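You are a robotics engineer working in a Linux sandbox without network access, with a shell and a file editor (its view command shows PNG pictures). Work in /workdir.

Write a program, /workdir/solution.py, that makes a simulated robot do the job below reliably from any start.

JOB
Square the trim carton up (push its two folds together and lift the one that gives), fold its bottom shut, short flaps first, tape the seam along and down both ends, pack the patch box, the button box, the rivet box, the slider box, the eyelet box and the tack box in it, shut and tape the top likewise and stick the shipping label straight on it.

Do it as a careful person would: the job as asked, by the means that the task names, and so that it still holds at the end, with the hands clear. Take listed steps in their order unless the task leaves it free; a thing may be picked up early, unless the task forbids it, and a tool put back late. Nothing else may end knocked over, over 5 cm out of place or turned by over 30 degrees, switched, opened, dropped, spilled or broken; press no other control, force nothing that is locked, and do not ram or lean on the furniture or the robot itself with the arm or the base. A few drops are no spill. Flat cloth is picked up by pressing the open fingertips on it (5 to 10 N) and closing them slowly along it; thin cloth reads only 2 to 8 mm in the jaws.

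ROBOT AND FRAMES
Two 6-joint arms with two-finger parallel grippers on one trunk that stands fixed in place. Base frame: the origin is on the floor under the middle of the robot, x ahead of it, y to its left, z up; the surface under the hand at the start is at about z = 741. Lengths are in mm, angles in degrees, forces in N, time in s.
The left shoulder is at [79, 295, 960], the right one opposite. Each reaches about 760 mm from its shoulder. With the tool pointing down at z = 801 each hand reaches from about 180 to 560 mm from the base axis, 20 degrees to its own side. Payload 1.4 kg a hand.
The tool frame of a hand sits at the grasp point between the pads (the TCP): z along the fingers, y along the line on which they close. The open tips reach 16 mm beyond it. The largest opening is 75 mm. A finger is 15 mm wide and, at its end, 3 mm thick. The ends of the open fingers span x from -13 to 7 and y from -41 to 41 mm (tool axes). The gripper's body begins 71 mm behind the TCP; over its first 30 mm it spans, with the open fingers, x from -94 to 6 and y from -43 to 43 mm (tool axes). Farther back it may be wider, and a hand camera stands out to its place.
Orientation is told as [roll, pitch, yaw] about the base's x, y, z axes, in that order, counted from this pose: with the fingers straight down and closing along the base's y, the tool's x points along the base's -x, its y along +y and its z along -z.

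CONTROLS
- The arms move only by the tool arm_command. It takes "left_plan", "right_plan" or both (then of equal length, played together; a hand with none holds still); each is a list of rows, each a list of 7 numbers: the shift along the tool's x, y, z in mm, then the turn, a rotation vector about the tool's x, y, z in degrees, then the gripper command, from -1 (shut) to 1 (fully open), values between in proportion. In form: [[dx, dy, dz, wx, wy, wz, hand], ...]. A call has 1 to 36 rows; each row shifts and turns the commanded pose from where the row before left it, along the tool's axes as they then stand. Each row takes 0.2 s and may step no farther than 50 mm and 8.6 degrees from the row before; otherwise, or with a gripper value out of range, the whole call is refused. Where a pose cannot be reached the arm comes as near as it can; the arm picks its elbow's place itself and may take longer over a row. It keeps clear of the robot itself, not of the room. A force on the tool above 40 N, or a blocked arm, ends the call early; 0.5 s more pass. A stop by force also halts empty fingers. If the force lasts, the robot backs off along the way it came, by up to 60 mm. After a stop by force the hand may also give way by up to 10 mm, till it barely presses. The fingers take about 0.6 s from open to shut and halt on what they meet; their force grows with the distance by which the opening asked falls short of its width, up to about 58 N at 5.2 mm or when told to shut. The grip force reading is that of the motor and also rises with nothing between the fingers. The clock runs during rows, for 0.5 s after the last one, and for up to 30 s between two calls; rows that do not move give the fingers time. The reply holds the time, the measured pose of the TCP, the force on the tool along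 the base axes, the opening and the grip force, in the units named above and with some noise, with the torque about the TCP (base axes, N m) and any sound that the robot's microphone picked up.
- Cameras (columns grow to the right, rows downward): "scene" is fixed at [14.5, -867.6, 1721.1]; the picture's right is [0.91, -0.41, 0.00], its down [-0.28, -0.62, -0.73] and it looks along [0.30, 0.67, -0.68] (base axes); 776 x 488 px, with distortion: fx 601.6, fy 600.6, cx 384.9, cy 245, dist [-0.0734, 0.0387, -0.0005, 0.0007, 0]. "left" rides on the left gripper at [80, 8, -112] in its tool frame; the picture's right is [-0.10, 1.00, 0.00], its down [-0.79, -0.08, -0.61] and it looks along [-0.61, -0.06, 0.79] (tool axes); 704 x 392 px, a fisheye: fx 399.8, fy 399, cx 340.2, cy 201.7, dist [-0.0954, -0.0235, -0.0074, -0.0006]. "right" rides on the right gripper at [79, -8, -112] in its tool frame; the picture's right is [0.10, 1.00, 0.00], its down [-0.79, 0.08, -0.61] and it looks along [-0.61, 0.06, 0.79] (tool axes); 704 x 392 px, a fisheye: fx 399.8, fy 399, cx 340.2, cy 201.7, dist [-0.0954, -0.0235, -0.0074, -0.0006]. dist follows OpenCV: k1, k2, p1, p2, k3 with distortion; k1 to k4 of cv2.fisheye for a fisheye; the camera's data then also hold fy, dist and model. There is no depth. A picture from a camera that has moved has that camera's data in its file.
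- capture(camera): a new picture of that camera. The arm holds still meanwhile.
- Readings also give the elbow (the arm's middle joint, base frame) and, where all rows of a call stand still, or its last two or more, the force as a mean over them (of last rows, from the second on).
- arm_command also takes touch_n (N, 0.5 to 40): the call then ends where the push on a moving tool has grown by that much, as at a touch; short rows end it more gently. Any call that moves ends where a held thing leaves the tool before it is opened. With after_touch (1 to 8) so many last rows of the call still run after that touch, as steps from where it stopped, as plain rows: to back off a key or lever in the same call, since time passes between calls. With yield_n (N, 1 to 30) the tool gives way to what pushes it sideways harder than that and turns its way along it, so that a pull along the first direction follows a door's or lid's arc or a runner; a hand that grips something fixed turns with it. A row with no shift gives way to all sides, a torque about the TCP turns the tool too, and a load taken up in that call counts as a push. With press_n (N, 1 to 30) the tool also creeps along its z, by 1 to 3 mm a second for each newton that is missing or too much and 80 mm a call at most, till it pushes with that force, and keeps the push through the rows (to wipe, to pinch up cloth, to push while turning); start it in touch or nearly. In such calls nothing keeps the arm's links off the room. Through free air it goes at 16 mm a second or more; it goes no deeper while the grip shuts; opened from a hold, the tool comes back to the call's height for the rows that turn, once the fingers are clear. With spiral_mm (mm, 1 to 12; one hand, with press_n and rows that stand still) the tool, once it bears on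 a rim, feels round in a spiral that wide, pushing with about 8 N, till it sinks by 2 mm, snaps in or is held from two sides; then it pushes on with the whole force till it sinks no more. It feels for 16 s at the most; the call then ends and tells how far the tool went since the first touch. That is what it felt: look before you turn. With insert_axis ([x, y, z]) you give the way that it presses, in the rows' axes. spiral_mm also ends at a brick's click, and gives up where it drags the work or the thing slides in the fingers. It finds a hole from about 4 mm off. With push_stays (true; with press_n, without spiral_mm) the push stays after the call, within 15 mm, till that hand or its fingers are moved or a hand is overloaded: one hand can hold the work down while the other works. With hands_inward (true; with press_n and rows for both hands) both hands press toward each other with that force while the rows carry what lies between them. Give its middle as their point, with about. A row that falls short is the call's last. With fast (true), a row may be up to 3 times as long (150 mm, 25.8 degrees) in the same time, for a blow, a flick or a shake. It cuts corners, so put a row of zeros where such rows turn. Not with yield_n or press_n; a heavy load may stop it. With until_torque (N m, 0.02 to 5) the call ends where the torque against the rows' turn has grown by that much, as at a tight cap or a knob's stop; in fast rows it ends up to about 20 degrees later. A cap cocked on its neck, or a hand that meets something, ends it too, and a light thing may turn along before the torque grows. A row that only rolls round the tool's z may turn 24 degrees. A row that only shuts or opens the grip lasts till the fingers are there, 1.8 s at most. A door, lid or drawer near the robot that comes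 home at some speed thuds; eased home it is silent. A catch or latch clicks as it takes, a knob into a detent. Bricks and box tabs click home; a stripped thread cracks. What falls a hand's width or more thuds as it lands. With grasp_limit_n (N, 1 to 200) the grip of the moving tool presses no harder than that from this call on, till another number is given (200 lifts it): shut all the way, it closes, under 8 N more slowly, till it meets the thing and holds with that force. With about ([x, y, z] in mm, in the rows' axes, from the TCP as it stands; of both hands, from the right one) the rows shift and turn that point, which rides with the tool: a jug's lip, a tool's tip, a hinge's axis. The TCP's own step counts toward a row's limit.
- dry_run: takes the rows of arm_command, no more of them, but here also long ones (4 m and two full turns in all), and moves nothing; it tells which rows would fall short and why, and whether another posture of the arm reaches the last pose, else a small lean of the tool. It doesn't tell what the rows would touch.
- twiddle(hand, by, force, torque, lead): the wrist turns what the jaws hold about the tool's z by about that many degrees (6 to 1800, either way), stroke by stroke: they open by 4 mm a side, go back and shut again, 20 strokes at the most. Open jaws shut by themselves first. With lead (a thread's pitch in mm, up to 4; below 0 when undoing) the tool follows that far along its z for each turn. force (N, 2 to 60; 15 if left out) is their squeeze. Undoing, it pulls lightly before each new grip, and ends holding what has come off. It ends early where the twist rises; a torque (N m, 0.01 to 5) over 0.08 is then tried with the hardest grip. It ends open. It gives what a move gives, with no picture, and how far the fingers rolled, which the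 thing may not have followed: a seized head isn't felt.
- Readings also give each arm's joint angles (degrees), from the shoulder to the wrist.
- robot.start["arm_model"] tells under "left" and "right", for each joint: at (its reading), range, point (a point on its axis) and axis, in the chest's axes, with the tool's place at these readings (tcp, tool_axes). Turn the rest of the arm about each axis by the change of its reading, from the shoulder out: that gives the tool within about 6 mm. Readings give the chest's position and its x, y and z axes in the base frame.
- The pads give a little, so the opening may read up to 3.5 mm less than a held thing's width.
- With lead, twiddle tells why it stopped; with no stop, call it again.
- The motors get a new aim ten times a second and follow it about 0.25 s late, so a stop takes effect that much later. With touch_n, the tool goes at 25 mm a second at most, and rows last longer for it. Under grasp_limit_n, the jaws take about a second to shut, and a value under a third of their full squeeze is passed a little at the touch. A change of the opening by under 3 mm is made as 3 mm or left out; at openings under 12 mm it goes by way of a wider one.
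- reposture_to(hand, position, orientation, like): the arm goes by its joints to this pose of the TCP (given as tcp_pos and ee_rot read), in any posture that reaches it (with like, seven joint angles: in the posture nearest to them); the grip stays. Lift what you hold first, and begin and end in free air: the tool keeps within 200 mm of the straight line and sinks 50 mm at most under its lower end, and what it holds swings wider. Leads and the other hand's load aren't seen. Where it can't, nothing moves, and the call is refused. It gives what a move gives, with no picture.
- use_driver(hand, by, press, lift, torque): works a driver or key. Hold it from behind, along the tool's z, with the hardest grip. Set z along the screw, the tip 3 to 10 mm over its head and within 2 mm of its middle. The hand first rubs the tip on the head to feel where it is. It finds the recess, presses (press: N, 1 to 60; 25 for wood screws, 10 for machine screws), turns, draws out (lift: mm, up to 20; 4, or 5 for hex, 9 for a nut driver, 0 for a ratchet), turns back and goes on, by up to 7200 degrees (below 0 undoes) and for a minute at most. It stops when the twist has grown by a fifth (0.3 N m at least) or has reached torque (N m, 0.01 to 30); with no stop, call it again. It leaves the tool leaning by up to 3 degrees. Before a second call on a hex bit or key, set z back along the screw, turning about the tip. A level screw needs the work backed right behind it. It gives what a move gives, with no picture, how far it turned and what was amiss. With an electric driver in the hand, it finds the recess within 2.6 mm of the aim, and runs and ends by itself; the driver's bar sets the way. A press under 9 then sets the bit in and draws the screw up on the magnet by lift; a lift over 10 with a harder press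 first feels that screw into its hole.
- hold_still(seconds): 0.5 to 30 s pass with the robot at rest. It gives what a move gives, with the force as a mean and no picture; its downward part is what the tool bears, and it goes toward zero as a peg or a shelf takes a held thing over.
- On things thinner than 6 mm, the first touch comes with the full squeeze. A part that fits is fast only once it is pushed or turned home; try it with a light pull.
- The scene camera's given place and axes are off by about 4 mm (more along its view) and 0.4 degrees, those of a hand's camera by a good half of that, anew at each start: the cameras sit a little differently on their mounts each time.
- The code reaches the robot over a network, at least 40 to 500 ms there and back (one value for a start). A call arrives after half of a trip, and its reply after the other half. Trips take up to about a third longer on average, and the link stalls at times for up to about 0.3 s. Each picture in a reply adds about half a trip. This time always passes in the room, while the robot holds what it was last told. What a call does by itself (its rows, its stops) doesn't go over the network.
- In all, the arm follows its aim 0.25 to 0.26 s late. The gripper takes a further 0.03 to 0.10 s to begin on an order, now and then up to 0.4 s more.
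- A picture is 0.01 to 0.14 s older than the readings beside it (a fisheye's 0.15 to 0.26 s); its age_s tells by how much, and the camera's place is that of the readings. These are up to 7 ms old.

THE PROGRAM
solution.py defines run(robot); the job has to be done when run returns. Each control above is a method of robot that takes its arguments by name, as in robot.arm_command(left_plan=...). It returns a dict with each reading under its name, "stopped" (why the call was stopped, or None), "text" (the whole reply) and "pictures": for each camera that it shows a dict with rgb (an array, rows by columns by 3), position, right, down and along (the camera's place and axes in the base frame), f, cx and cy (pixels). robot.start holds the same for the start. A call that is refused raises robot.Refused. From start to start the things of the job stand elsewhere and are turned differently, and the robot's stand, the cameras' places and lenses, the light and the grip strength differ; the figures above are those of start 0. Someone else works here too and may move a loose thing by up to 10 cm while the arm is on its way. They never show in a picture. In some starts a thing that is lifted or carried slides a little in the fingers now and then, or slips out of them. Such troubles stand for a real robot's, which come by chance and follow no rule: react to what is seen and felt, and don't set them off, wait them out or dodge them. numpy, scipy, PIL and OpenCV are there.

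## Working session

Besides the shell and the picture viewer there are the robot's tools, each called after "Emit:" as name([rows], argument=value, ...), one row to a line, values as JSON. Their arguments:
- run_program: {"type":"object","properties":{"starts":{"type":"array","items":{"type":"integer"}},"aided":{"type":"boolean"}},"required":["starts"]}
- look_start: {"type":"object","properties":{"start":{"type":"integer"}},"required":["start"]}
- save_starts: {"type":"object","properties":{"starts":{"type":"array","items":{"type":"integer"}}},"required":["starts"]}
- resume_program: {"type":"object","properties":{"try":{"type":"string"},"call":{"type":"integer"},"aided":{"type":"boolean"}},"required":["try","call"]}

Start 0 reads:
time_s: 0.0
left_tcp_pos: [329.6, 217.8, 957.6]
left_ee_rot: [0.0, -0.1, 0.1]
left_force: [-0.2, -0.2, 0.3]
left_torque: [-0.06, 0.01, 0.01]
left_grip_width: 75.0
left_finger_force: 0.2
left_joint angles: [14.7, 11.4, 0.0, 97.0, 71.4, 90.0, 14.8]
left_elbow: [130.0, 281.9, 1218.9]
right_tcp_pos: [268.9, -49.4, 958.0]
right_ee_rot: [0.2, -0.4, 0.1]
right_force: [0.4, -0.4, 0.9]
right_torque: [-0.01, 0.01, -0.01]
right_grip_width: 75.0
right_finger_force: 0.1
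right_joint angles: [44.8, 18.2, 0.0, 88.3, 73.1, 90.2, 44.7]
right_elbow: [133.0, -228.0, 1210.9]
chest position: [0.1, -0.0, 960.1]
chest axes: [[1.0, 0.0, 0.0], [0.0, 1.0, 0.0], [0.0, 0.0, 1.0]]
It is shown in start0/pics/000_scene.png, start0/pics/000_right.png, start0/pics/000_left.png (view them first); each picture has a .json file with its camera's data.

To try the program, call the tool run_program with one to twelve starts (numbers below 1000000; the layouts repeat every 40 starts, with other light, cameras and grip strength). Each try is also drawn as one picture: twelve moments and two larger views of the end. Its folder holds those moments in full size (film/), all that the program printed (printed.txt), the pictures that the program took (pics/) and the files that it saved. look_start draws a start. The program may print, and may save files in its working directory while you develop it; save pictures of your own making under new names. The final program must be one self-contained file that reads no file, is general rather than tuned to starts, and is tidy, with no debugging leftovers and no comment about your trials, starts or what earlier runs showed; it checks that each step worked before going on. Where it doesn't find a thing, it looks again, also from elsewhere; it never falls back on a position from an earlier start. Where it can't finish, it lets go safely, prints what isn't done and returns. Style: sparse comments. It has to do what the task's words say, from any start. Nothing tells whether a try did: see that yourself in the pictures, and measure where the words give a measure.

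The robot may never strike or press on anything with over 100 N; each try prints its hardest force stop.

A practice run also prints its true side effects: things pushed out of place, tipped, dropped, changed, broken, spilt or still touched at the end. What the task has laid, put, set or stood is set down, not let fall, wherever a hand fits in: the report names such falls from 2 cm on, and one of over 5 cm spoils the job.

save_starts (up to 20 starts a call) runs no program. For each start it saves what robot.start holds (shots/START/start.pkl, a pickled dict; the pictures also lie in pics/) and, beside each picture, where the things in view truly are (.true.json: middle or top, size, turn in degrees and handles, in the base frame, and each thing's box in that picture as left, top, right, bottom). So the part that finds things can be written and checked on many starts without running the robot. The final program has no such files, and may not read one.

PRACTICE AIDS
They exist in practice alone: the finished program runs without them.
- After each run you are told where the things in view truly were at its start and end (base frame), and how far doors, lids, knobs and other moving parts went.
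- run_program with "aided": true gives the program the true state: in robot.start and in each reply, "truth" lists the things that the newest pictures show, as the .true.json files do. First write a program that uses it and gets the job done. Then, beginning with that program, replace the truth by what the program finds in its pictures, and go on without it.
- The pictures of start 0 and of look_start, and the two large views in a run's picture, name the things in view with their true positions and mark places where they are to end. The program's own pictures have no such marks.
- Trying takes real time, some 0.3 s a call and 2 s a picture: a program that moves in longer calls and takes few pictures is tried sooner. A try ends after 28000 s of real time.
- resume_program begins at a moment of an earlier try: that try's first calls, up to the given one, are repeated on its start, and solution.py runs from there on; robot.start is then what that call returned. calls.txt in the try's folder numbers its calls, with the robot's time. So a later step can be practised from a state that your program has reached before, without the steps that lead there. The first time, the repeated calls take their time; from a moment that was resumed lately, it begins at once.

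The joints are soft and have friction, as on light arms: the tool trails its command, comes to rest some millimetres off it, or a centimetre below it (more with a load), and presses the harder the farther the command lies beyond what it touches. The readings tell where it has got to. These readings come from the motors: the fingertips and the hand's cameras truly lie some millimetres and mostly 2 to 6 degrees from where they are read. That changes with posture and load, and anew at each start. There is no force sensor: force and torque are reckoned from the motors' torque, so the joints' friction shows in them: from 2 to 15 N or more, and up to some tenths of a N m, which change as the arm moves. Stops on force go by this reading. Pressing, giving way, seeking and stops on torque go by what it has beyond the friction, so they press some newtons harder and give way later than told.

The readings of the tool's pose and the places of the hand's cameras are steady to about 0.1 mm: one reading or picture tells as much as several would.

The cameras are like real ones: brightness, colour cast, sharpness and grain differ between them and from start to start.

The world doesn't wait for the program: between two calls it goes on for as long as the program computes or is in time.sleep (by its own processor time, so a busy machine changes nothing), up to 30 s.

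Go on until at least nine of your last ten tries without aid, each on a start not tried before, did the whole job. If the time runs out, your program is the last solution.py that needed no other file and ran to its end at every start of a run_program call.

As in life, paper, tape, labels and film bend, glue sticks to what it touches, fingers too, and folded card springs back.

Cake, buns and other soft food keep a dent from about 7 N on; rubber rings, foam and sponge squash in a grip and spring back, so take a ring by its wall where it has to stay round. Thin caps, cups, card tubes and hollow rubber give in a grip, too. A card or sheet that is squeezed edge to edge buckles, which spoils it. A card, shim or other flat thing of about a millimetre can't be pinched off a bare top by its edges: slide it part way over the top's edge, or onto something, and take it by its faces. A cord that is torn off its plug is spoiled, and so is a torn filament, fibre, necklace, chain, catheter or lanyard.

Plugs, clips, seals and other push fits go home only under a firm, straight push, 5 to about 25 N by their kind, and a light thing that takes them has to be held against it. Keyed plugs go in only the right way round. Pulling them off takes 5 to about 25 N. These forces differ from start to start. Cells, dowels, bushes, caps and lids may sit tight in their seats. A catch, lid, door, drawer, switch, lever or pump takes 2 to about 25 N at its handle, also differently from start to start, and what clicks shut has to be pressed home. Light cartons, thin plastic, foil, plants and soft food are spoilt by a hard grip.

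```bash
cd /workdir; ls -laR . | head -50; cat start0/pics/*.json; nproc; free -g; python3 -V
```

```text
.:
total 16
drwxr-xr-x  4 agent agent 4096 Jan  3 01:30 .
drwxr-xr-x 22 root  root  4096 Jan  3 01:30 ..
drwxr-xr-x  2 agent agent 4096 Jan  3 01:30 pics
drwxr-xr-x  3 agent agent 4096 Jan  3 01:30 start0

./pics:
total 8
drwxr-xr-x 2 agent agent 4096 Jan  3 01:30 .
drwxr-xr-x 4 agent agent 4096 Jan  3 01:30 ..

./start0:
total 12
drwxr-xr-x 3 agent agent 4096 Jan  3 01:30 .
drwxr-xr-x 4 agent agent 4096 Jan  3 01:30 ..
drwxr-xr-x 2 agent agent 4096 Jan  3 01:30 pics

./start0/pics:
total 1228
drwxr-xr-x 2 agent agent   4096 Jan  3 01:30 .
drwxr-xr-x 3 agent agent   4096 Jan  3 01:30 ..
-rw-r--r-- 1 agent agent    274 Jan  1  1970 000_left.json
-rw-r--r-- 1 agent agent 368421 Jan  1  1970 000_left.png
-rw-r--r-- 1 agent agent    274 Jan  1  1970 000_right.json
-rw-r--r-- 1 agent agent 367322 Jan  1  1970 000_right.png
-rw-r--r-- 1 agent agent    275 Jan  1  1970 000_scene.json
-rw-r--r-- 1 agent agent 497542 Jan  1  1970 000_scene.png
{"position": [250.4, 225.4, 1069.6], "right": [0.0941, 0.9956, -0.0003], "down": [0.785, -0.074, 0.6151], "along": [0.6124, -0.0581, -0.7884], "f": 399.8, "cx": 340.2, "cy": 201.7, "fy": 399.0, "dist": [-0.0954, -0.0235, -0.0074, -0.0006], "model": "fisheye", "age_s": 0.22}{"position": [189.5, -57.4, 1068.3], "right": [-0.0996, 0.995, 0.0023], "down": [0.7817, 0.0768, 0.6189], "along": [0.6156, 0.0635, -0.7855], "f": 399.8, "cx": 340.2, "cy": 201.7, "fy": 399.0, "dist": [-0.0954, -0.0235, -0.0074, -0.0006], "model": "fisheye", "age_s": 0.217}{"position": [14.5, -867.6, 1721.1], "right": [0.9142, -0.4053, 0.0], "down": [-0.2757, -0.6218, -0.7331], "along": [0.2971, 0.6702, -0.6801], "f": 601.6, "cx": 384.9, "cy": 245.0, "fy": 600.6, "dist":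 [-0.0734, 0.0387, -0.0005, 0.0007, 0], "model": "radial", "age_s": 0.092}2
               total        used        free      shared  buff/cache   available
Mem:               3           0           3           0           0           3
Swap:              0           0           0
Python 3.13.15
```

View /workdir/start0/pics/000_scene.png

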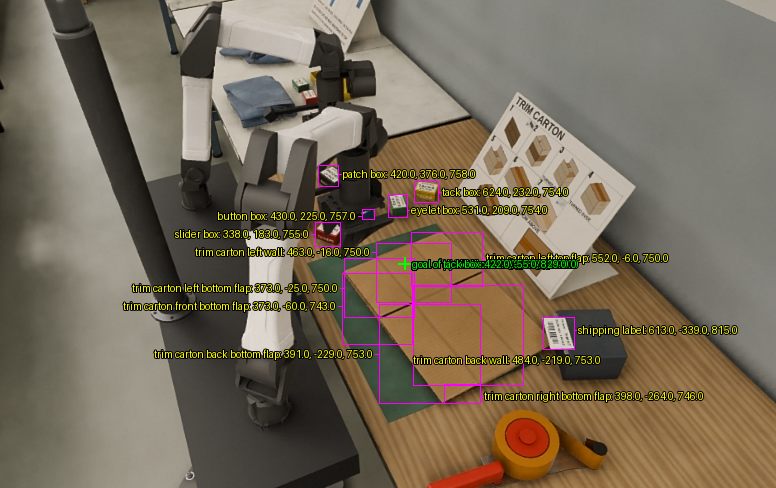

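View /workdir/start0/pics/000_right.png

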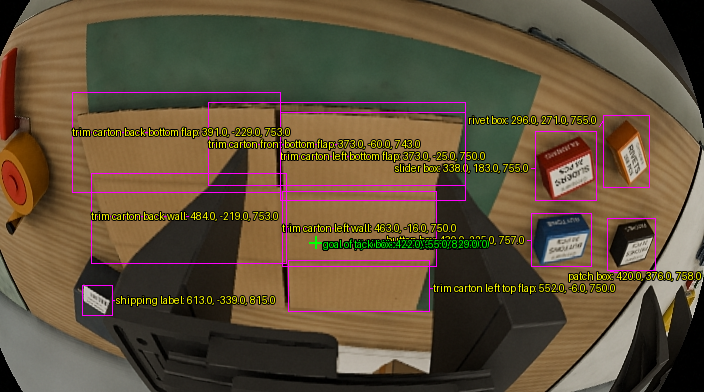

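View /workdir/start0/pics/000_left.png

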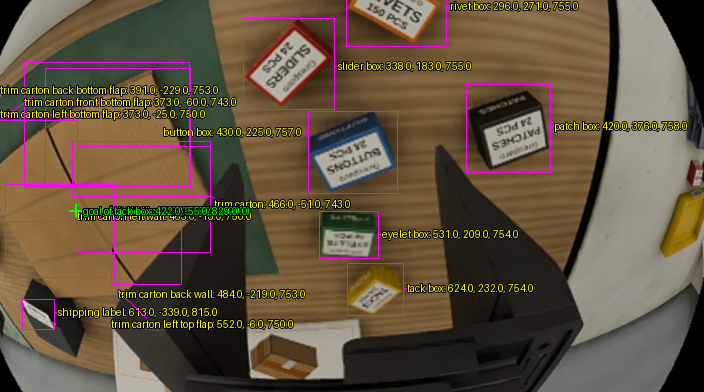

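Emit:
save_starts(starts=[0,1,2,3,4,5,6,7,8,9,10,11,12,13,14,15,16,17,18,19])

```text
shots/0: start.pkl, pics/000_scene.true.json, pics/000_right.true.json, pics/000_left.true.json
shots/1: start.pkl, pics/000_scene.true.json, pics/000_right.true.json, pics/000_left.true.json
shots/2: start.pkl, pics/000_scene.true.json, pics/000_right.true.json, pics/000_left.true.json
shots/3: start.pkl, pics/000_scene.true.json, pics/000_right.true.json, pics/000_left.true.json
shots/4: start.pkl, pics/000_scene.true.json, pics/000_right.true.json, pics/000_left.true.json
shots/5: start.pkl, pics/000_scene.true.json, pics/000_right.true.json, pics/000_left.true.json
shots/6: start.pkl, pics/000_scene.true.json, pics/000_right.true.json, pics/000_left.true.json
shots/7: start.pkl, pics/000_scene.true.json, pics/000_right.true.json, pics/000_left.true.json
shots/8: start.pkl, pics/000_scene.true.json, pics/000_right.true.json, pics/000_left.true.json
shots/9: start.pkl, pics/000_scene.true.json, pics/000_right.true.json, pics/000_left.true.json
shots/10: start.pkl, pics/000_scene.true.json, pics/000_right.true.json, pics/000_left.true.json
shots/11: start.pkl, pics/000_scene.true.json, pics/000_right.true.json, pics/000_left.true.json
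shots/12: start.pkl, pics/000_scene.true.json, pics/000_right.true.json, pics/000_left.true.json
shots/13: start.pkl, pics/000_scene.true.json, pics/000_right.true.json, pics/000_left.true.json
shots/14: start.pkl, pics/000_scene.true.json, pics/000_right.true.json, pics/000_left.true.json
shots/15: start.pkl, pics/000_scene.true.json, pics/000_right.true.json, pics/000_left.true.json
shots/16: start.pkl, pics/000_scene.true.json, pics/000_right.true.json, pics/000_left.true.json
shots/17: start.pkl, pics/000_scene.true.json, pics/000_right.true.json, pics/000_left.true.json
shots/18: start.pkl, pics/000_scene.true.json, pics/000_right.true.json, pics/000_left.true.json
shots/19: start.pkl, pics/000_scene.true.json, pics/000_right.true.json, pics/000_left.true.json
```

Emit:
look_start(start=1)

```text
time_s: 0.0
left_tcp_pos: [294.7, 262.7, 994.0]
left_ee_rot: [-0.6, -0.5, 0.0]
left_force: [-0.8, 0.5, -0.3]
left_torque: [-0.01, -0.01, -0.06]
left_grip_width: 74.9
left_finger_force: 0.1
left_joint angles: [7.3, 1.5, 0.0, 99.8, 78.2, 89.4, 7.3]
left_elbow: [87.1, 297.0, 1224.0]
right_tcp_pos: [266.1, -62.7, 957.9]
right_ee_rot: [0.0, -0.3, 0.2]
right_force: [-0.2, -0.1, 0.2]
right_torque: [0.03, 0.0, 0.02]
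right_grip_width: 74.9
right_finger_force: 0.1
right_joint angles: [43.6, 15.8, 0.0, 91.4, 72.5, 90.2, 43.4]
right_elbow: [127.0, -236.0, 1213.9]
chest position: [0.0, 0.0, 960.1]
chest axes: [[1.0, 0.0, 0.0], [0.0, 1.0, 0.0], [0.0, 0.0, 1.0]]
pictures: runs/002_start1/pics/000_scene.png, runs/002_start1/pics/000_right.png, runs/002_start1/pics/000_left.png
```

```bash
cd /workdir; cat shots/0/pics/000_scene.true.json; echo; python3 -c "
import pickle
d=pickle.load(open('shots/0/start.pkl','rb'))
for k,v in d.items():
    if k=='pictures':
        for c,p in v.items(): print(c,{a:(b.shape if hasattr(b,'shape') and b.size>10 else b) for a,b in p.items()})
    else: print(k,v)
"; pip list 2>/dev/null; df -h /workdir
```

```text
{"time_s": 0.0, "things": [{"name": "trim carton", "centre": [466.0, -51.0, 743.0], "size": [240.0, 101.0, 4.0], "yaw": -84.0, "tilt": 0, "foot_top_z": [741.0, 744.0]}, {"name": "patch box", "centre": [420.0, 376.0, 758.0], "size": [68.0, 50.0, 36.0], "yaw": -73.0, "tilt": 0, "foot_top_z": [740.0, 776.0], "box": [318, 165, 338, 186]}, {"name": "trim carton inside", "top": [422.0, -55.0, 829.0], "size": [228.0, 158.0], "yaw": -84.0}, {"name": "button box", "centre": [430.0, 225.0, 757.0], "size": [65.0, 45.0, 34.0], "yaw": -72.0, "tilt": 0, "foot_top_z": [740.0, 774.0], "box": [362, 209, 374, 219]}, {"name": "rivet box", "centre": [296.0, 271.0, 755.0], "size": [60.0, 42.0, 30.0], "yaw": 54.0, "tilt": 0, "foot_top_z": [740.0, 770.0]}, {"name": "slider box", "centre": [338.0, 183.0, 755.0], "size": [60.0, 42.0, 30.0], "yaw": -52.0, "tilt": 0, "foot_top_z": [740.0, 770.0], "box": [315, 222, 340, 246]}, {"name": "eyelet box", "centre": [531.0, 209.0, 754.0], "size": [55.0, 40.0, 28.0], "yaw": -103.0, "tilt": 0, "foot_top_z": [740.0, 768.0], "box": [388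, 194, 407, 217]}, {"name": "tack box", "centre": [624.0, 232.0, 754.0], "size": [55.0, 40.0, 28.0], "yaw": -42.0, "tilt": 0, "foot_top_z": [740.0, 768.0], "box": [414, 181, 438, 202]}, {"name": "shipping label", "centre": [613.0, -339.0, 815.0], "size": [76.0, 44.0, 0.0], "yaw": -113.0, "tilt": 0, "foot_top_z": [815.0, 816.0], "box": [543, 317, 574, 349]}, {"name": "trim carton left bottom flap", "centre": [373.0, -25.0, 750.0], "handles": [[342.0, -56.0, 751.0]], "moves": "turns", "axis": [0.1, -0.99, 0.03], "pivot": [416.0, -20.0, 750.0], "now": 0.0, "shut_open": [90.0, 0.0], "box": [344, 258, 414, 317]}, {"name": "trim carton front bottom flap", "centre": [373.0, -60.0, 743.0], "handles": [[334.0, -25.0, 743.0]], "moves": "turns", "axis": [-0.1, 0.99, 0.0], "pivot": [416.0, -56.0, 743.0], "now": 0.0, "shut_open": [90.0, 0.0], "box": [342, 273, 412, 344]}, {"name": "trim carton left wall", "centre": [463.0, -16.0, 750.0], "moves": "turns", "axis": [-0.99, -0.1, 0.0], "pivot": [472.0, -100.0, 751.0], "now": 2.0, "shut_open": [90.0, 0.0], "box": [376, 243, 451, 302]}, {"name": "trim carton back bottom flap", "centre": [391.0, -229.0, 753.0], "handles": [[360.0, -272.0, 753.0]], "moves": "turns", "axis": [0.1, -0.99, 0.0], "pivot": [434.0, -225.0, 753.0], "now": 0.0, "shut_open": [90.0, 0.0], "box": [379, 304, 480, 403]}, {"name": "trim carton right bottom flap", "centre": [398.0, -264.0, 746.0], "handles": [[361.0, -240.0, 745.0]], "moves": "turns", "axis": [-0.1, 0.99, -0.03], "pivot": [441.0, -259.0, 746.0], "now": -0.0, "shut_open": [90.0, 0.0], "box": [444, 384, 480, 403]}, {"name": "trim carton back wall", "centre": [484.0, -219.0, 753.0], "moves": "turns", "axis": [-0.99, -0.1, 0.0], "pivot": [496.0, -339.0, 751.0], "now": 178.0, "shut_open": [90.0, 0.0], "box": [413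, 285, 523, 385]}, {"name": "trim carton left top flap", "centre": [552.0, -6.0, 750.0], "handles": [[587.0, -3.0, 750.0]], "moves": "turns", "axis": [-0.1, 0.99, -0.03], "pivot": [509.0, -11.0, 750.0], "now": 0.0, "shut_open": [90.0, 0.0], "box": [411, 232, 482, 286]}]}
stopped None
text time_s: 0.0
left_tcp_pos: [329.6, 217.8, 957.6]
left_ee_rot: [0.0, -0.1, 0.1]
left_force: [-0.2, -0.2, 0.3]
left_torque: [-0.06, 0.01, 0.01]
left_grip_width: 75.0
left_finger_force: 0.2
left_joint angles: [14.7, 11.4, 0.0, 97.0, 71.4, 90.0, 14.8]
left_elbow: [130.0, 281.9, 1218.9]
right_tcp_pos: [268.9, -49.4, 958.0]
right_ee_rot: [0.2, -0.4, 0.1]
right_force: [0.4, -0.4, 0.9]
right_torque: [-0.01, 0.01, -0.01]
right_grip_width: 75.0
right_finger_force: 0.1
right_joint angles: [44.8, 18.2, 0.0, 88.3, 73.1, 90.2, 44.7]
right_elbow: [133.0, -228.0, 1210.9]
chest position: [0.1, -0.0, 960.1]
chest axes: [[1.0, 0.0, 0.0], [0.0, 1.0, 0.0], [0.0, 0.0, 1.0]]
time_s 0.0
left_tcp_pos [329.6, 217.8, 957.6]
left_ee_rot [0.0, -0.1, 0.1]
left_force [-0.2, -0.2, 0.3]
left_torque [-0.06, 0.01, 0.01]
left_grip_width 75.0
left_finger_force 0.2
left_joint angles [14.7, 11.4, 0.0, 97.0, 71.4, 90.0, 14.8]
left_elbow [130.0, 281.9, 1218.9]
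right_tcp_pos [268.9, -49.4, 958.0]
right_ee_rot [0.2, -0.4, 0.1]
right_force [0.4, -0.4, 0.9]
right_torque [-0.01, 0.01, -0.01]
right_grip_width 75.0
right_finger_force 0.1
right_joint angles [44.8, 18.2, 0.0, 88.3, 73.1, 90.2, 44.7]
right_elbow [133.0, -228.0, 1210.9]
chest position [0.1, -0.0, 960.1]
chest axes [[1.0, 0.0, 0.0], [0.0, 1.0, 0.0], [0.0, 0.0, 1.0]]
scene {'position': array([  14.5, -867.6, 1721.1]), 'right': array([ 0.9142, -0.4053,  0.    ]), 'down': array([-0.2757, -0.6218, -0.7331]), 'along': array([ 0.2971,  0.6702, -0.6801]), 'f': 601.6, 'cx': 384.9, 'cy': 245.0, 'fy': 600.6, 'dist': array([-0.0734,  0.0387, -0.0005,  0.0007,  0.    ]), 'model': 'radial', 'age_s': 0.092, 'rgb': (488, 776, 3)}
right {'position': array([ 189.5,  -57.4, 1068.3]), 'right': array([-0.0996,  0.995 ,  0.0023]), 'down': array([0.7817, 0.0768, 0.6189]), 'along': array([ 0.6156,  0.0635, -0.7855]), 'f': 399.8, 'cx': 340.2, 'cy': 201.7, 'fy': 399.0, 'dist': array([-0.0954, -0.0235, -0.0074, -0.0006]), 'model': 'fisheye', 'age_s': 0.217, 'rgb': (392, 704, 3)}
left {'position': array([ 250.4,  225.4, 1069.6]), 'right': array([ 9.410e-02,  9.956e-01, -3.000e-04]), 'down': array([ 0.785 , -0.074 ,  0.6151]), 'along': array([ 0.6124, -0.0581, -0.7884]), 'f': 399.8, 'cx': 340.2, 'cy': 201.7, 'fy': 399.0, 'dist': array([-0.0954, -0.0235, -0.0074, -0.0006]), 'model': 'fisheye', 'age_s': 0.22, 'rgb': (392, 704, 3)}
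arm_model {'left': {'at': [14.68, 11.43, 0.0, 97.04, 71.39, 90.0, 14.83], 'range': [[-148.0, 173.0], [-88.0, 118.0], [0.0, 0.0], [2.0, 175.0], [-88.0, 88.0], [2.0, 178.0], [-118.0, 118.0]], 'point': [[60.0, 300.0, -40.9], [79.3, 294.9, 0.0], [79.3, 294.9, 0.0], [130.0, 281.6, 258.8], [373.1, 217.9, 238.0], [411.5, 207.9, 164.1], [373.4, 217.9, 128.7]], 'axis': [[0.0, 0.0, -1.0], [0.2535, 0.9673, 0.0], [0.0, 0.0, 0.0], [0.2535, 0.9673, 0.0], [0.2535, 0.9673, 0.0], [0.9673, -0.2535, 0.0024], [-0.0023, 0.0007, 1.0]], 'slides': [False, False, False, False, False, False, False], 'tcp': [329.7, 217.7, -2.4], 'tool_axes': [[-1.0, -0.0025, -0.0023], [-0.0025, 1.0, -0.0007], [0.0023, -0.0007, -1.0]]}, 'right': {'at': [44.82, 18.21, 0.0, 88.3, 73.09, 90.15, 44.75], 'range': [[-148.0, 173.0], [-88.0, 118.0], [0.0, 0.0], [2.0, 175.0], [-88.0, 88.0], [2.0, 178.0], [-118.0, 118.0]], 'point': [[60.0, -300.0, -40.9], [74.2, -285.9, 0.0], [74.2, -285.9, 0.0], [132.7, -227.7, 250.8], [311.4, -50.2, 238.7], [339.8, -22.0, 165.0], [312.0, -49.7, 129.4]], 'axis': [[0.0, 0.0, 1.0], [-0.7049, 0.7093, 0.0], [0.0, 0.0, 0.0], [-0.7049, 0.7093, 0.0], [-0.7049, 0.7093, 0.0], [-0.7093, -0.7049, -0.0071], [0.0069, 0.0031, -1.0]], 'slides': [False, False, False, False, False, False, False], 'tcp': [268.9, -49.3, -1.9], 'tool_axes': [[-1.0, -0.0012, -0.0069], [-0.0012, 1.0, 0.0031], [0.0069, 0.0031, -1.0]]}}
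Filesystem      Size  Used Avail Use% Mounted on
/dev/vda        252G  1.4G   80G   2% /
```

View /workdir/runs/002_start1/pics/000_scene.png

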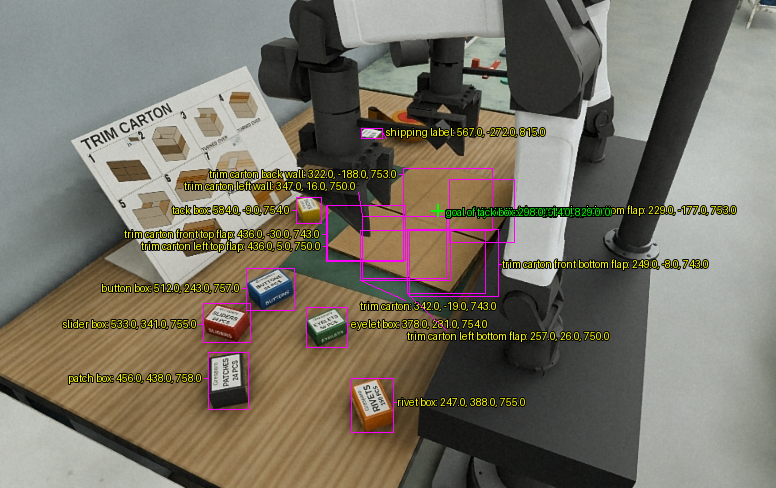

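```bash
cd /workdir; mkdir -p tmp; python3 -c "
import pickle,cv2,numpy as np
ims=[]
for s in range(20):
    d=pickle.load(open(f'shots/{s}/start.pkl','rb'))
    im=d['pictures']['scene']['rgb'][:,:,::-1].copy()
    print(s,im.shape,d['pictures']['scene']['position'],d['pictures']['left']['rgb'].shape,d['left_tcp_pos'],d['right_tcp_pos'],d['chest position'])
    im=cv2.resize(im,(776,488))
    cv2.putText(im,str(s),(10,30),0,1,(0,255,255),2)
    ims.append(im)
for k in range(5):
    a=ims[4*k:4*k+4]
    cv2.imwrite(f'tmp/m{k}.png',np.vstack([np.hstack(a[:2]),np.hstack(a[2:])]))
"
python3 -c "
import json
for s in range(20):
    T={}
    for c in ['scene','left','right']:
        for t in json.load(open(f'/workdir/shots/{s}/pics/000_{c}.true.json'))['things']: T[t['name']]=t
    print(s)
    for n,t in T.items():
        if 'size' in t: print('   ',n,t.get('centre',t.get('top')),t['size'],t['yaw'])
" | head -120
```

```text
0 (488, 776, 3) [  14.5 -867.6 1721.1] (392, 704, 3) [329.6, 217.8, 957.6] [268.9, -49.4, 958.0] [0.1, -0.0, 960.1]
1 (488, 776, 3) [  47.9  792.3 1376.7] (392, 704, 3) [294.7, 262.7, 994.0] [266.1, -62.7, 957.9] [0.0, 0.0, 960.1]
2 (488, 776, 3) [  31.1 -679.2 1415.8] (392, 704, 3) [326.0, 221.1, 957.3] [269.3, -45.6, 957.9] [0.0, 0.1, 960.1]
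3 (488, 776, 3) [ 337.9 -586.1 1708.1] (392, 704, 3) [251.6, 477.0, 993.8] [305.0, -135.9, 958.4] [0.1, 0.0, 960.1]
4 (488, 776, 3) [ 154.  -843.8 1543.4] (392, 704, 3) [322.1, 92.5, 958.0] [287.2, -169.8, 996.6] [0.1, 0.0, 960.0]
5 (488, 776, 3) [ 268.2  762.3 1590.9] (392, 704, 3) [194.9, 524.8, 1019.5] [271.6, -21.0, 958.8] [-0.1, 0.1, 959.9]
6 (488, 776, 3) [ -117.9 -1021.6  2257.5] (392, 704, 3) [338.9, 198.4, 957.5] [260.0, -85.9, 993.8] [0.1, -0.0, 959.9]
7 (488, 776, 3) [ 138.  -664.4 1571.7] (392, 704, 3) [299.1, 146.5, 992.0] [321.2, -84.4, 957.5] [0.0, 0.0, 959.9]
8 (488, 776, 3) [ 144.7 -686.2 1550.6] (392, 704, 3) [343.2, 191.2, 957.8] [259.2, -82.6, 992.6] [-0.0, 0.1, 960.0]
9 (488, 776, 3) [ 138.3 -661.5 1423.6] (392, 704, 3) [334.9, 206.8, 957.4] [270.3, -30.9, 981.3] [-0.1, -0.1, 960.0]
10 (488, 776, 3) [ 127.6 -988.8 1738.5] (392, 704, 3) [373.5, 210.8, 957.2] [269.8, -43.2, 958.1] [-0.1, -0.0, 960.0]
11 (488, 776, 3) [ -232.5 -1154.1  2067.6] (392, 704, 3) [340.5, 198.0, 957.1] [268.1, -55.7, 992.8] [0.0, 0.1, 960.1]
12 (488, 776, 3) [ 212.5 -702.6 1551.9] (392, 704, 3) [263.9, 461.9, 957.4] [306.7, -131.0, 959.4] [-0.0, 0.1, 960.1]
13 (488, 776, 3) [ 331.5 -646.  1489.2] (392, 704, 3) [287.6, 268.0, 957.1] [269.8, -43.9, 957.7] [-0.1, 0.0, 960.0]
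14 (488, 776, 3) [  41.5 -714.1 1498.1] (392, 704, 3) [257.8, 470.1, 955.9] [306.2, -124.0, 957.7] [0.1, 0.0, 960.0]
15 (488, 776, 3) [ -51.7 -758.4 1478. ] (392, 704, 3) [267.6, 453.3, 985.8] [253.6, -97.9, 1004.0] [-0.0, 0.1, 959.9]
16 (488, 776, 3) [ 261.7  843.  1851. ] (392, 704, 3) [308.9, 129.4, 1000.0] [322.4, -84.5, 958.4] [-0.0, 0.1, 960.0]
17 (488, 776, 3) [ 182.5 -648.9 1654.6] (392, 704, 3) [308.8, 540.8, 958.9] [307.4, -126.0, 957.5] [-0.2, 0.1, 960.0]
18 (488, 776, 3) [  92.8  764.5 1457.4] (392, 704, 3) [307.6, 246.3, 1002.0] [268.2, -42.3, 958.0] [0.2, 0.1, 960.0]
19 (488, 776, 3) [  27.1  517.7 1679.4] (392, 704, 3) [313.9, 535.7, 959.2] [309.9, -120.9, 958.0] [0.0, 0.0, 960.0]
0
    trim carton [466.0, -51.0, 743.0] [240.0, 101.0, 4.0] -84.0
    patch box [420.0, 376.0, 758.0] [68.0, 50.0, 36.0] -73.0
    trim carton inside [422.0, -55.0, 829.0] [228.0, 158.0] -84.0
    button box [430.0, 225.0, 757.0] [65.0, 45.0, 34.0] -72.0
    rivet box [296.0, 271.0, 755.0] [60.0, 42.0, 30.0] 54.0
    slider box [338.0, 183.0, 755.0] [60.0, 42.0, 30.0] -52.0
    eyelet box [531.0, 209.0, 754.0] [55.0, 40.0, 28.0] -103.0
    tack box [624.0, 232.0, 754.0] [55.0, 40.0, 28.0] -42.0
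    shipping label [613.0, -339.0, 815.0] [76.0, 44.0, 0.0] -113.0
1
    trim carton [342.0, -19.0, 743.0] [240.0, 101.0, 4.0] -97.0
    patch box [456.0, 438.0, 758.0] [68.0, 50.0, 36.0] -52.0
    trim carton inside [298.0, -14.0, 829.0] [228.0, 158.0] -97.0
    button box [512.0, 243.0, 757.0] [65.0, 45.0, 34.0] -115.0
    rivet box [247.0, 388.0, 755.0] [60.0, 42.0, 30.0] -45.0
    slider box [533.0, 341.0, 755.0] [60.0, 42.0, 30.0] -175.0
    eyelet box [378.0, 281.0, 754.0] [55.0, 40.0, 28.0] -123.0
    tack box [584.0, -9.0, 754.0] [55.0, 40.0, 28.0] 135.0
    shipping label [567.0, -272.0, 815.0] [76.0, 44.0, 0.0] -91.0
2
    trim carton [453.0, 23.0, 743.0] [240.0, 101.0, 4.0] -85.0
    patch box [511.0, 215.0, 758.0] [68.0, 50.0, 36.0] 114.0
    trim carton inside [408.0, 19.0, 829.0] [228.0, 158.0] -85.0
    button box [377.0, 221.0, 757.0] [65.0, 45.0, 34.0] -176.0
    rivet box [315.0, 308.0, 755.0] [60.0, 42.0, 30.0] 86.0
    slider box [503.0, 320.0, 755.0] [60.0, 42.0, 30.0] -102.0
    eyelet box [622.0, 213.0, 754.0] [55.0, 40.0, 28.0] -16.0
    tack box [385.0, 351.0, 754.0] [55.0, 40.0, 28.0] -140.0
    shipping label [538.0, -352.0, 815.0] [76.0, 44.0, 0.0] -94.0
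3
    trim carton [462.0, -82.0, 743.0] [240.0, 101.0, 4.0] -87.0
    patch box [710.0, 221.0, 758.0] [68.0, 50.0, 36.0] -60.0
    trim carton inside [417.0, -84.0, 829.0] [228.0, 158.0] -87.0
    button box [416.0, 364.0, 757.0] [65.0, 45.0, 34.0] 39.0
    rivet box [369.0, 121.0, 755.0] [60.0, 42.0, 30.0] -10.0
    slider box [369.0, 206.0, 755.0] [60.0, 42.0, 30.0] -163.0
    eyelet box [551.0, 203.0, 754.0] [55.0, 40.0, 28.0] 8.0
    tack box [584.0, 285.0, 754.0] [55.0, 40.0, 28.0] -96.0
    shipping label [643.0, -463.0, 815.0] [76.0, 44.0, 0.0] -63.0
4
    trim carton [383.0, -156.0, 743.0] [240.0, 101.0, 4.0] -87.0
    patch box [352.0, 107.0, 758.0] [68.0, 50.0, 36.0] -91.0
    trim carton inside [339.0, -159.0, 829.0] [228.0, 158.0] -87.0
    button box [420.0, 200.0, 757.0] [65.0, 45.0, 34.0] 48.0
    rivet box [263.0, 120.0, 755.0] [60.0, 42.0, 30.0] 94.0
    slider box [604.0, 83.0, 755.0] [60.0, 42.0, 30.0] -53.0
    eyelet box [646.0, 258.0, 754.0] [55.0, 40.0, 28.0] -143.0
    tack box [450.0, 108.0, 754.0] [55.0, 40.0, 28.0] 40.0
    shipping label [528.0, -514.0, 815.0] [76.0, 44.0, 0.0] -80.0
5
    trim carton [466.0, 71.0, 743.0] [240.0, 101.0, 4.0] -88.0
    patch box [614.0, 432.0, 758.0] [68.0, 50.0, 36.0] -42.0
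    trim carton inside [421.0, 69.0, 829.0] [228.0, 158.0] -88.0
    button box [502.0, 502.0, 757.0] [65.0, 45.0, 34.0] -113.0
    rivet box [321.0, 325.0, 755.0] [60.0, 42.0, 30.0] 88.0
    slider box [412.0, 406.0, 755.0] [60.0, 42.0, 30.0] 147.0
    eyelet box [521.0, 358.0, 754.0] [55.0, 40.0, 28.0] -137.0
    tack box [708.0, 171.0, 754.0] [55.0, 40.0, 28.0] 140.0
    shipping label [582.0, -309.0, 815.0] [76.0, 44.0, 0.0] -83.0
6
    patch box [575.0, 169.0, 758.0] [68.0, 50.0, 36.0] 164.0
    trim carton inside [421.0, -66.0, 829.0] [228.0, 158.0] -113.0
    button box [389.0, 138.0, 757.0] [65.0, 45.0, 34.0] 0.0
    rivet box [449.0, 224.0, 755.0] [60.0, 42.0, 30.0] -52.0
    slider box [294.0, 305.0, 755.0] [60.0, 42.0, 30.0] 178.0
    eyelet box [591.0, 302.0, 754.0] [55.0, 40.0, 28.0] 178.0
    tack box [679.0, 185.0, 754.0] [55.0, 40.0, 28.0] 3.0
    shipping label [523.0, -462.0, 815.0] [76.0, 44.0, 0.0] -88.0
7
    trim carton [406.0, -35.0, 743.0] [240.0, 101.0, 4.0] -93.0
    patch box [633.0, 15.0, 759.0] [68.0, 50.0, 36.0] -124.0
    trim carton inside [361.0, -33.0, 829.0] [228.0, 158.0] -93.0
    button box [359.0, 185.0, 757.0] [65.0, 45.0, 34.0] 148.0
    rivet box [633.0, 206.0, 755.0] [60.0, 42.0, 30.0] -108.0
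    slider box [594.0, 301.0, 755.0] [60.0, 42.0, 30.0] -48.0
    eyelet box [635.0, -131.0, 754.0] [55.0, 40.0, 28.0] 81.0
    tack box [361.0, 346.0, 754.0] [55.0, 40.0, 28.0] 72.0
    shipping label [516.0, -414.0, 815.0] [76.0, 44.0, 0.0] -85.0
8
    trim carton [328.0, -55.0, 743.0] [240.0, 101.0, 4.0] -86.0
    patch box [538.0, 180.0, 758.0] [68.0, 50.0, 36.0] -111.0
    trim carton inside [284.0, -58.0, 829.0] [228.0, 158.0] -86.0
    button box [229.0, 138.0, 758.0] [65.0, 45.0, 34.0] 151.0
    rivet box [507.0, 343.0, 755.0] [60.0, 42.0, 30.0] -122.0
    slider box [345.0, 192.0, 755.0] [60.0, 42.0, 30.0] 60.0
    eyelet box [276.0, 301.0, 754.0] [55.0, 40.0, 28.0] -40.0
    tack box [565.0, -18.0, 755.0] [55.0, 40.0, 28.0] 16.0
    shipping label [450.0, -415.0, 815.0] [76.0, 44.0, 0.0] -90.0
9
    trim carton [369.0, -14.0, 743.0] [240.0, 101.0, 4.0] -104.0
    patch box [495.0, 460.0, 758.0] [68.0, 50.0, 36.0] 147.0
    trim carton inside [326.0, -3.0, 829.0] [228.0, 158.0] -104.0
    button box [303.0, 292.0, 757.0] [65.0, 45.0, 34.0] 35.0
    rivet box [440.0, 270.0, 755.0] [60.0, 42.0, 30.0] 159.0
    slider box [338.0, 199.0, 756.0] [60.0, 42.0, 30.0] -100.0
    eyelet box [248.0, 182.0, 755.0] [55.0, 40.0, 28.0] -26.0
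    tack box [582.0, -1.0, 754.0] [55.0, 40.0, 28.0] 1.0
    shipping label [571.0, -299.0, 815.0] [76.0, 44.0, 0.0] -116.0
10
    trim carton [455.0, -32.0, 743.0] [240.0, 101.0, 4.0] -99.0
    patch box [311.0, 314.0, 758.0] [68.0, 50.0, 36.0] -26.0
    trim carton inside [411.0, -25.0, 829.0] [228.0, 158.0] -99.0
    button box [631.0, 198.0, 757.0] [65.0, 45.0, 34.0] -42.0
    rivet box [488.0, 338.0, 755.0] [60.0, 42.0, 30.0] -135.0
    slider box [515.0, 255.0, 755.0] [60.0, 42.0, 30.0] 17.0
    eyelet box [321.0, 188.0, 754.0] [55.0, 40.0, 28.0] 6.0
    tack box [406.0, 292.0, 754.0] [55.0, 40.0, 28.0] -110.0
    shipping label [529.0, -416.0, 815.0] [76.0, 44.0, 0.0] -82.0
11
    trim carton [402.0, -32.0, 743.0] [240.0, 101.0, 4.0] -105.0
    patch box [488.0, 307.0, 758.0] [68.0, 50.0, 36.0] -25.0
    trim carton inside [359.0, -20.0, 829.0] [228.0, 158.0] -105.0
    button box [503.0, 174.0, 757.0] [65.0, 45.0, 34.0] 166.0
    rivet box [293.0, 221.0, 755.0] [60.0, 42.0, 30.0] 5.0
    slider box [390.0, 196.0, 755.0] [60.0, 42.0, 30.0] 25.0
    eyelet box [403.0, 330.0, 754.0] [55.0, 40.0, 28.0] 102.0
    tack box [289.0, 366.0, 754.0] [55.0, 40.0, 28.0] 159.0
    shipping label [449.0, -405.0, 815.0] [76.0, 44.0, 0.0] -88.0
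12Exception ignored on flushing sys.stdout:
BrokenPipeError: [Errno 32] Broken pipe
```

View /workdir/tmp/m0.png

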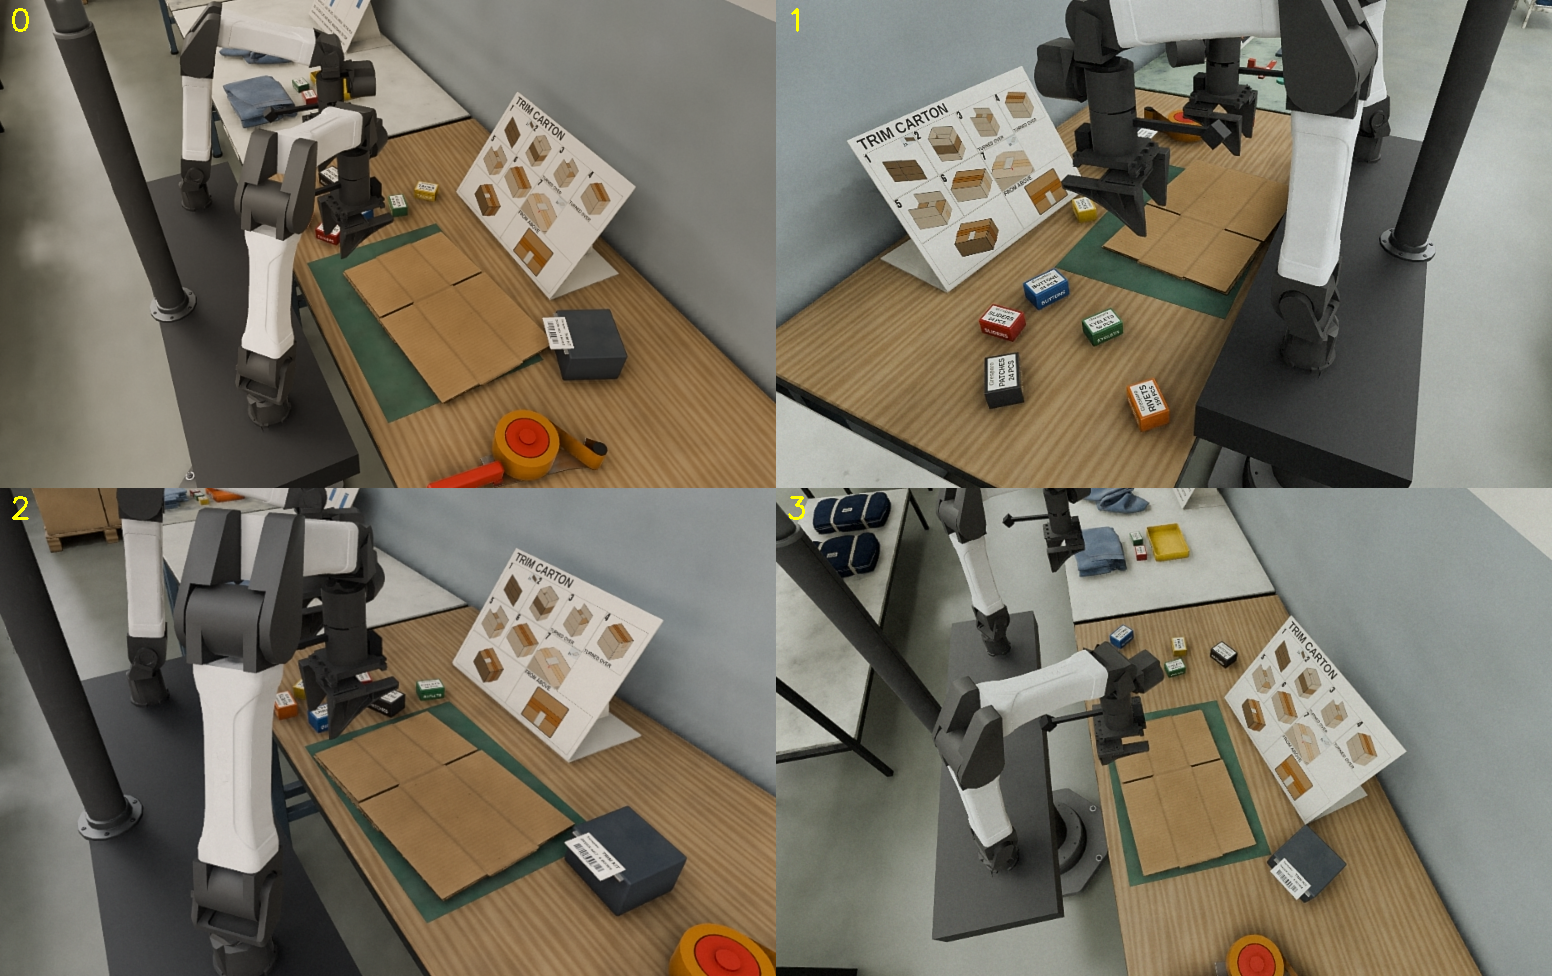

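View /workdir/tmp/m1.png

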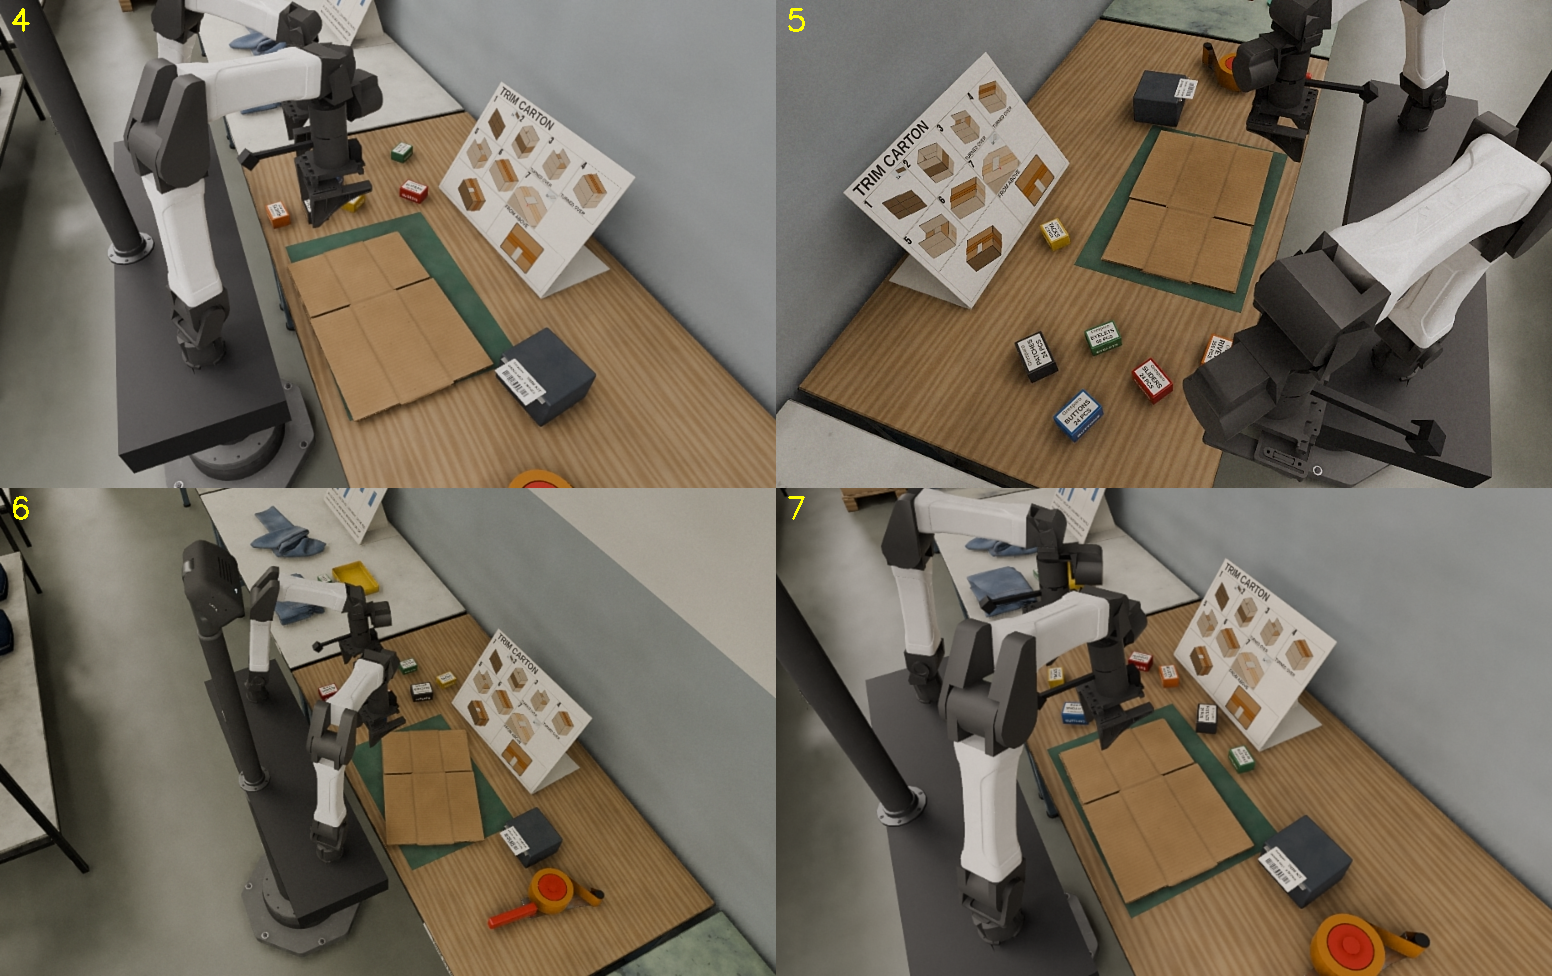

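```bash
cd /workdir; python3 -c "
import pickle,cv2,numpy as np
d=pickle.load(open('shots/1/start.pkl','rb'))
im=d['pictures']['scene']['rgb'][:,:,::-1].copy()
src=np.float32([[71,141],[246,67],[335,205],[172,291]])
dst=np.float32([[0,0],[1200,0],[1200,900],[0,900]])
a=cv2.warpPerspective(im,cv2.getPerspectiveTransform(src,dst),(1200,900),flags=cv2.INTER_CUBIC)
cv2.imwrite('tmp/card.png',a)
"
python3 -c "
import json
for s in range(12,20):
    T={}
    for c in ['scene','left','right']:
        for t in json.load(open(f'/workdir/shots/{s}/pics/000_{c}.true.json'))['things']: T[t['name']]=t
    print(s,[(n.split()[0],t.get('centre',t.get('top'))[:2],t['yaw']) for n,t in T.items() if 'size' in t])
names=set()
for s in range(20):
    for c in ['scene','left','right']:
        for t in json.load(open(f'/workdir/shots/{s}/pics/000_{c}.true.json'))['things']: names.add(t['name'])
print(names)
"
```

```text
12 [('trim', [459.0, -84.0], -83.0), ('patch', [545.0, 222.0], -107.0), ('trim', [415.0, -89.0], -83.0), ('button', [434.0, 199.0], 160.0), ('rivet', [348.0, 204.0], 75.0), ('slider', [401.0, 287.0], -178.0), ('eyelet', [615.0, -11.0], 99.0), ('tack', [625.0, 65.0], -139.0), ('shipping', [498.0, -456.0], -94.0)]
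13 [('trim', [416.0, 47.0], -83.0), ('patch', [462.0, 240.0], 47.0), ('trim', [372.0, 41.0], -83.0), ('button', [692.0, 176.0], -91.0), ('rivet', [700.0, 280.0], -112.0), ('slider', [357.0, 374.0], -65.0), ('eyelet', [572.0, 490.0], -60.0), ('tack', [600.0, 352.0], 18.0), ('shipping', [558.0, -303.0], -96.0)]
14 [('trim', [318.0, -86.0], -78.0), ('patch', [576.0, 189.0], 171.0), ('trim', [274.0, -95.0], -78.0), ('button', [408.0, 261.0], 136.0), ('rivet', [432.0, 160.0], 122.0), ('slider', [387.0, 357.0], -134.0), ('eyelet', [572.0, -55.0], -44.0), ('tack', [575.0, 283.0], 133.0), ('shipping', [450.0, -465.0], -90.0)]
15 [('trim', [383.0, -143.0], -97.0), ('patch', [408.0, 67.0], 130.0), ('trim', [338.0, -138.0], -97.0), ('button', [364.0, 294.0], -103.0), ('rivet', [553.0, 278.0], 169.0), ('slider', [357.0, 181.0], -97.0), ('eyelet', [567.0, 108.0], 56.0), ('tack', [284.0, 94.0], 168.0), ('shipping', [540.0, -513.0], -80.0)]
16 [('trim', [473.0, -79.0], -96.0), ('patch', [466.0, 305.0], 75.0), ('trim', [429.0, -74.0], -96.0), ('button', [418.0, 174.0], 18.0), ('rivet', [643.0, 286.0], 24.0), ('slider', [363.0, 290.0], 139.0), ('eyelet', [525.0, 117.0], -33.0), ('tack', [300.0, 173.0], -152.0), ('shipping', [483.0, -465.0], -88.0)]
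17 [('trim', [509.0, -104.0], -123.0), ('patch', [380.0, 255.0], -159.0), ('trim', [471.0, -80.0], -123.0), ('button', [561.0, 365.0], -151.0), ('rivet', [478.0, 339.0], -78.0), ('slider', [577.0, 179.0], 23.0), ('eyelet', [429.0, 156.0], 123.0), ('tack', [681.0, 181.0], -18.0), ('shipping', [671.0, -459.0], -118.0)]
18 [('trim', [313.0, 43.0], -87.0), ('patch', [592.0, 93.0], -125.0), ('trim', [268.0, 41.0], -87.0), ('button', [339.0, 318.0], 113.0), ('rivet', [425.0, 262.0], 68.0), ('slider', [246.0, 385.0], -112.0), ('eyelet', [523.0, 315.0], -140.0), ('tack', [605.0, 199.0], 75.0), ('shipping', [516.0, -362.0], -82.0)]
19 [('trim', [455.0, -101.0], -101.0), ('patch', [493.0, 251.0], 92.0), ('trim', [411.0, -92.0], -101.0), ('button', [356.0, 304.0], -99.0), ('rivet', [489.0, 162.0], -69.0), ('slider', [597.0, 190.0], -92.0), ('eyelet', [284.0, 147.0], 89.0), ('tack', [393.0, 214.0], 10.0), ('shipping', [580.0, -399.0], -77.0)]
{'shipping label', 'eyelet box', 'trim carton left top flap', 'trim carton right wall', 'trim carton right bottom flap', 'rivet box', 'tack box', 'trim carton front top flap', 'trim carton back bottom flap', 'button box', 'slider box', 'trim carton left bottom flap', 'patch box', 'trim carton back top flap', 'trim carton', 'trim carton front bottom flap', 'trim carton inside', 'trim carton left wall', 'trim carton back wall'}
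```

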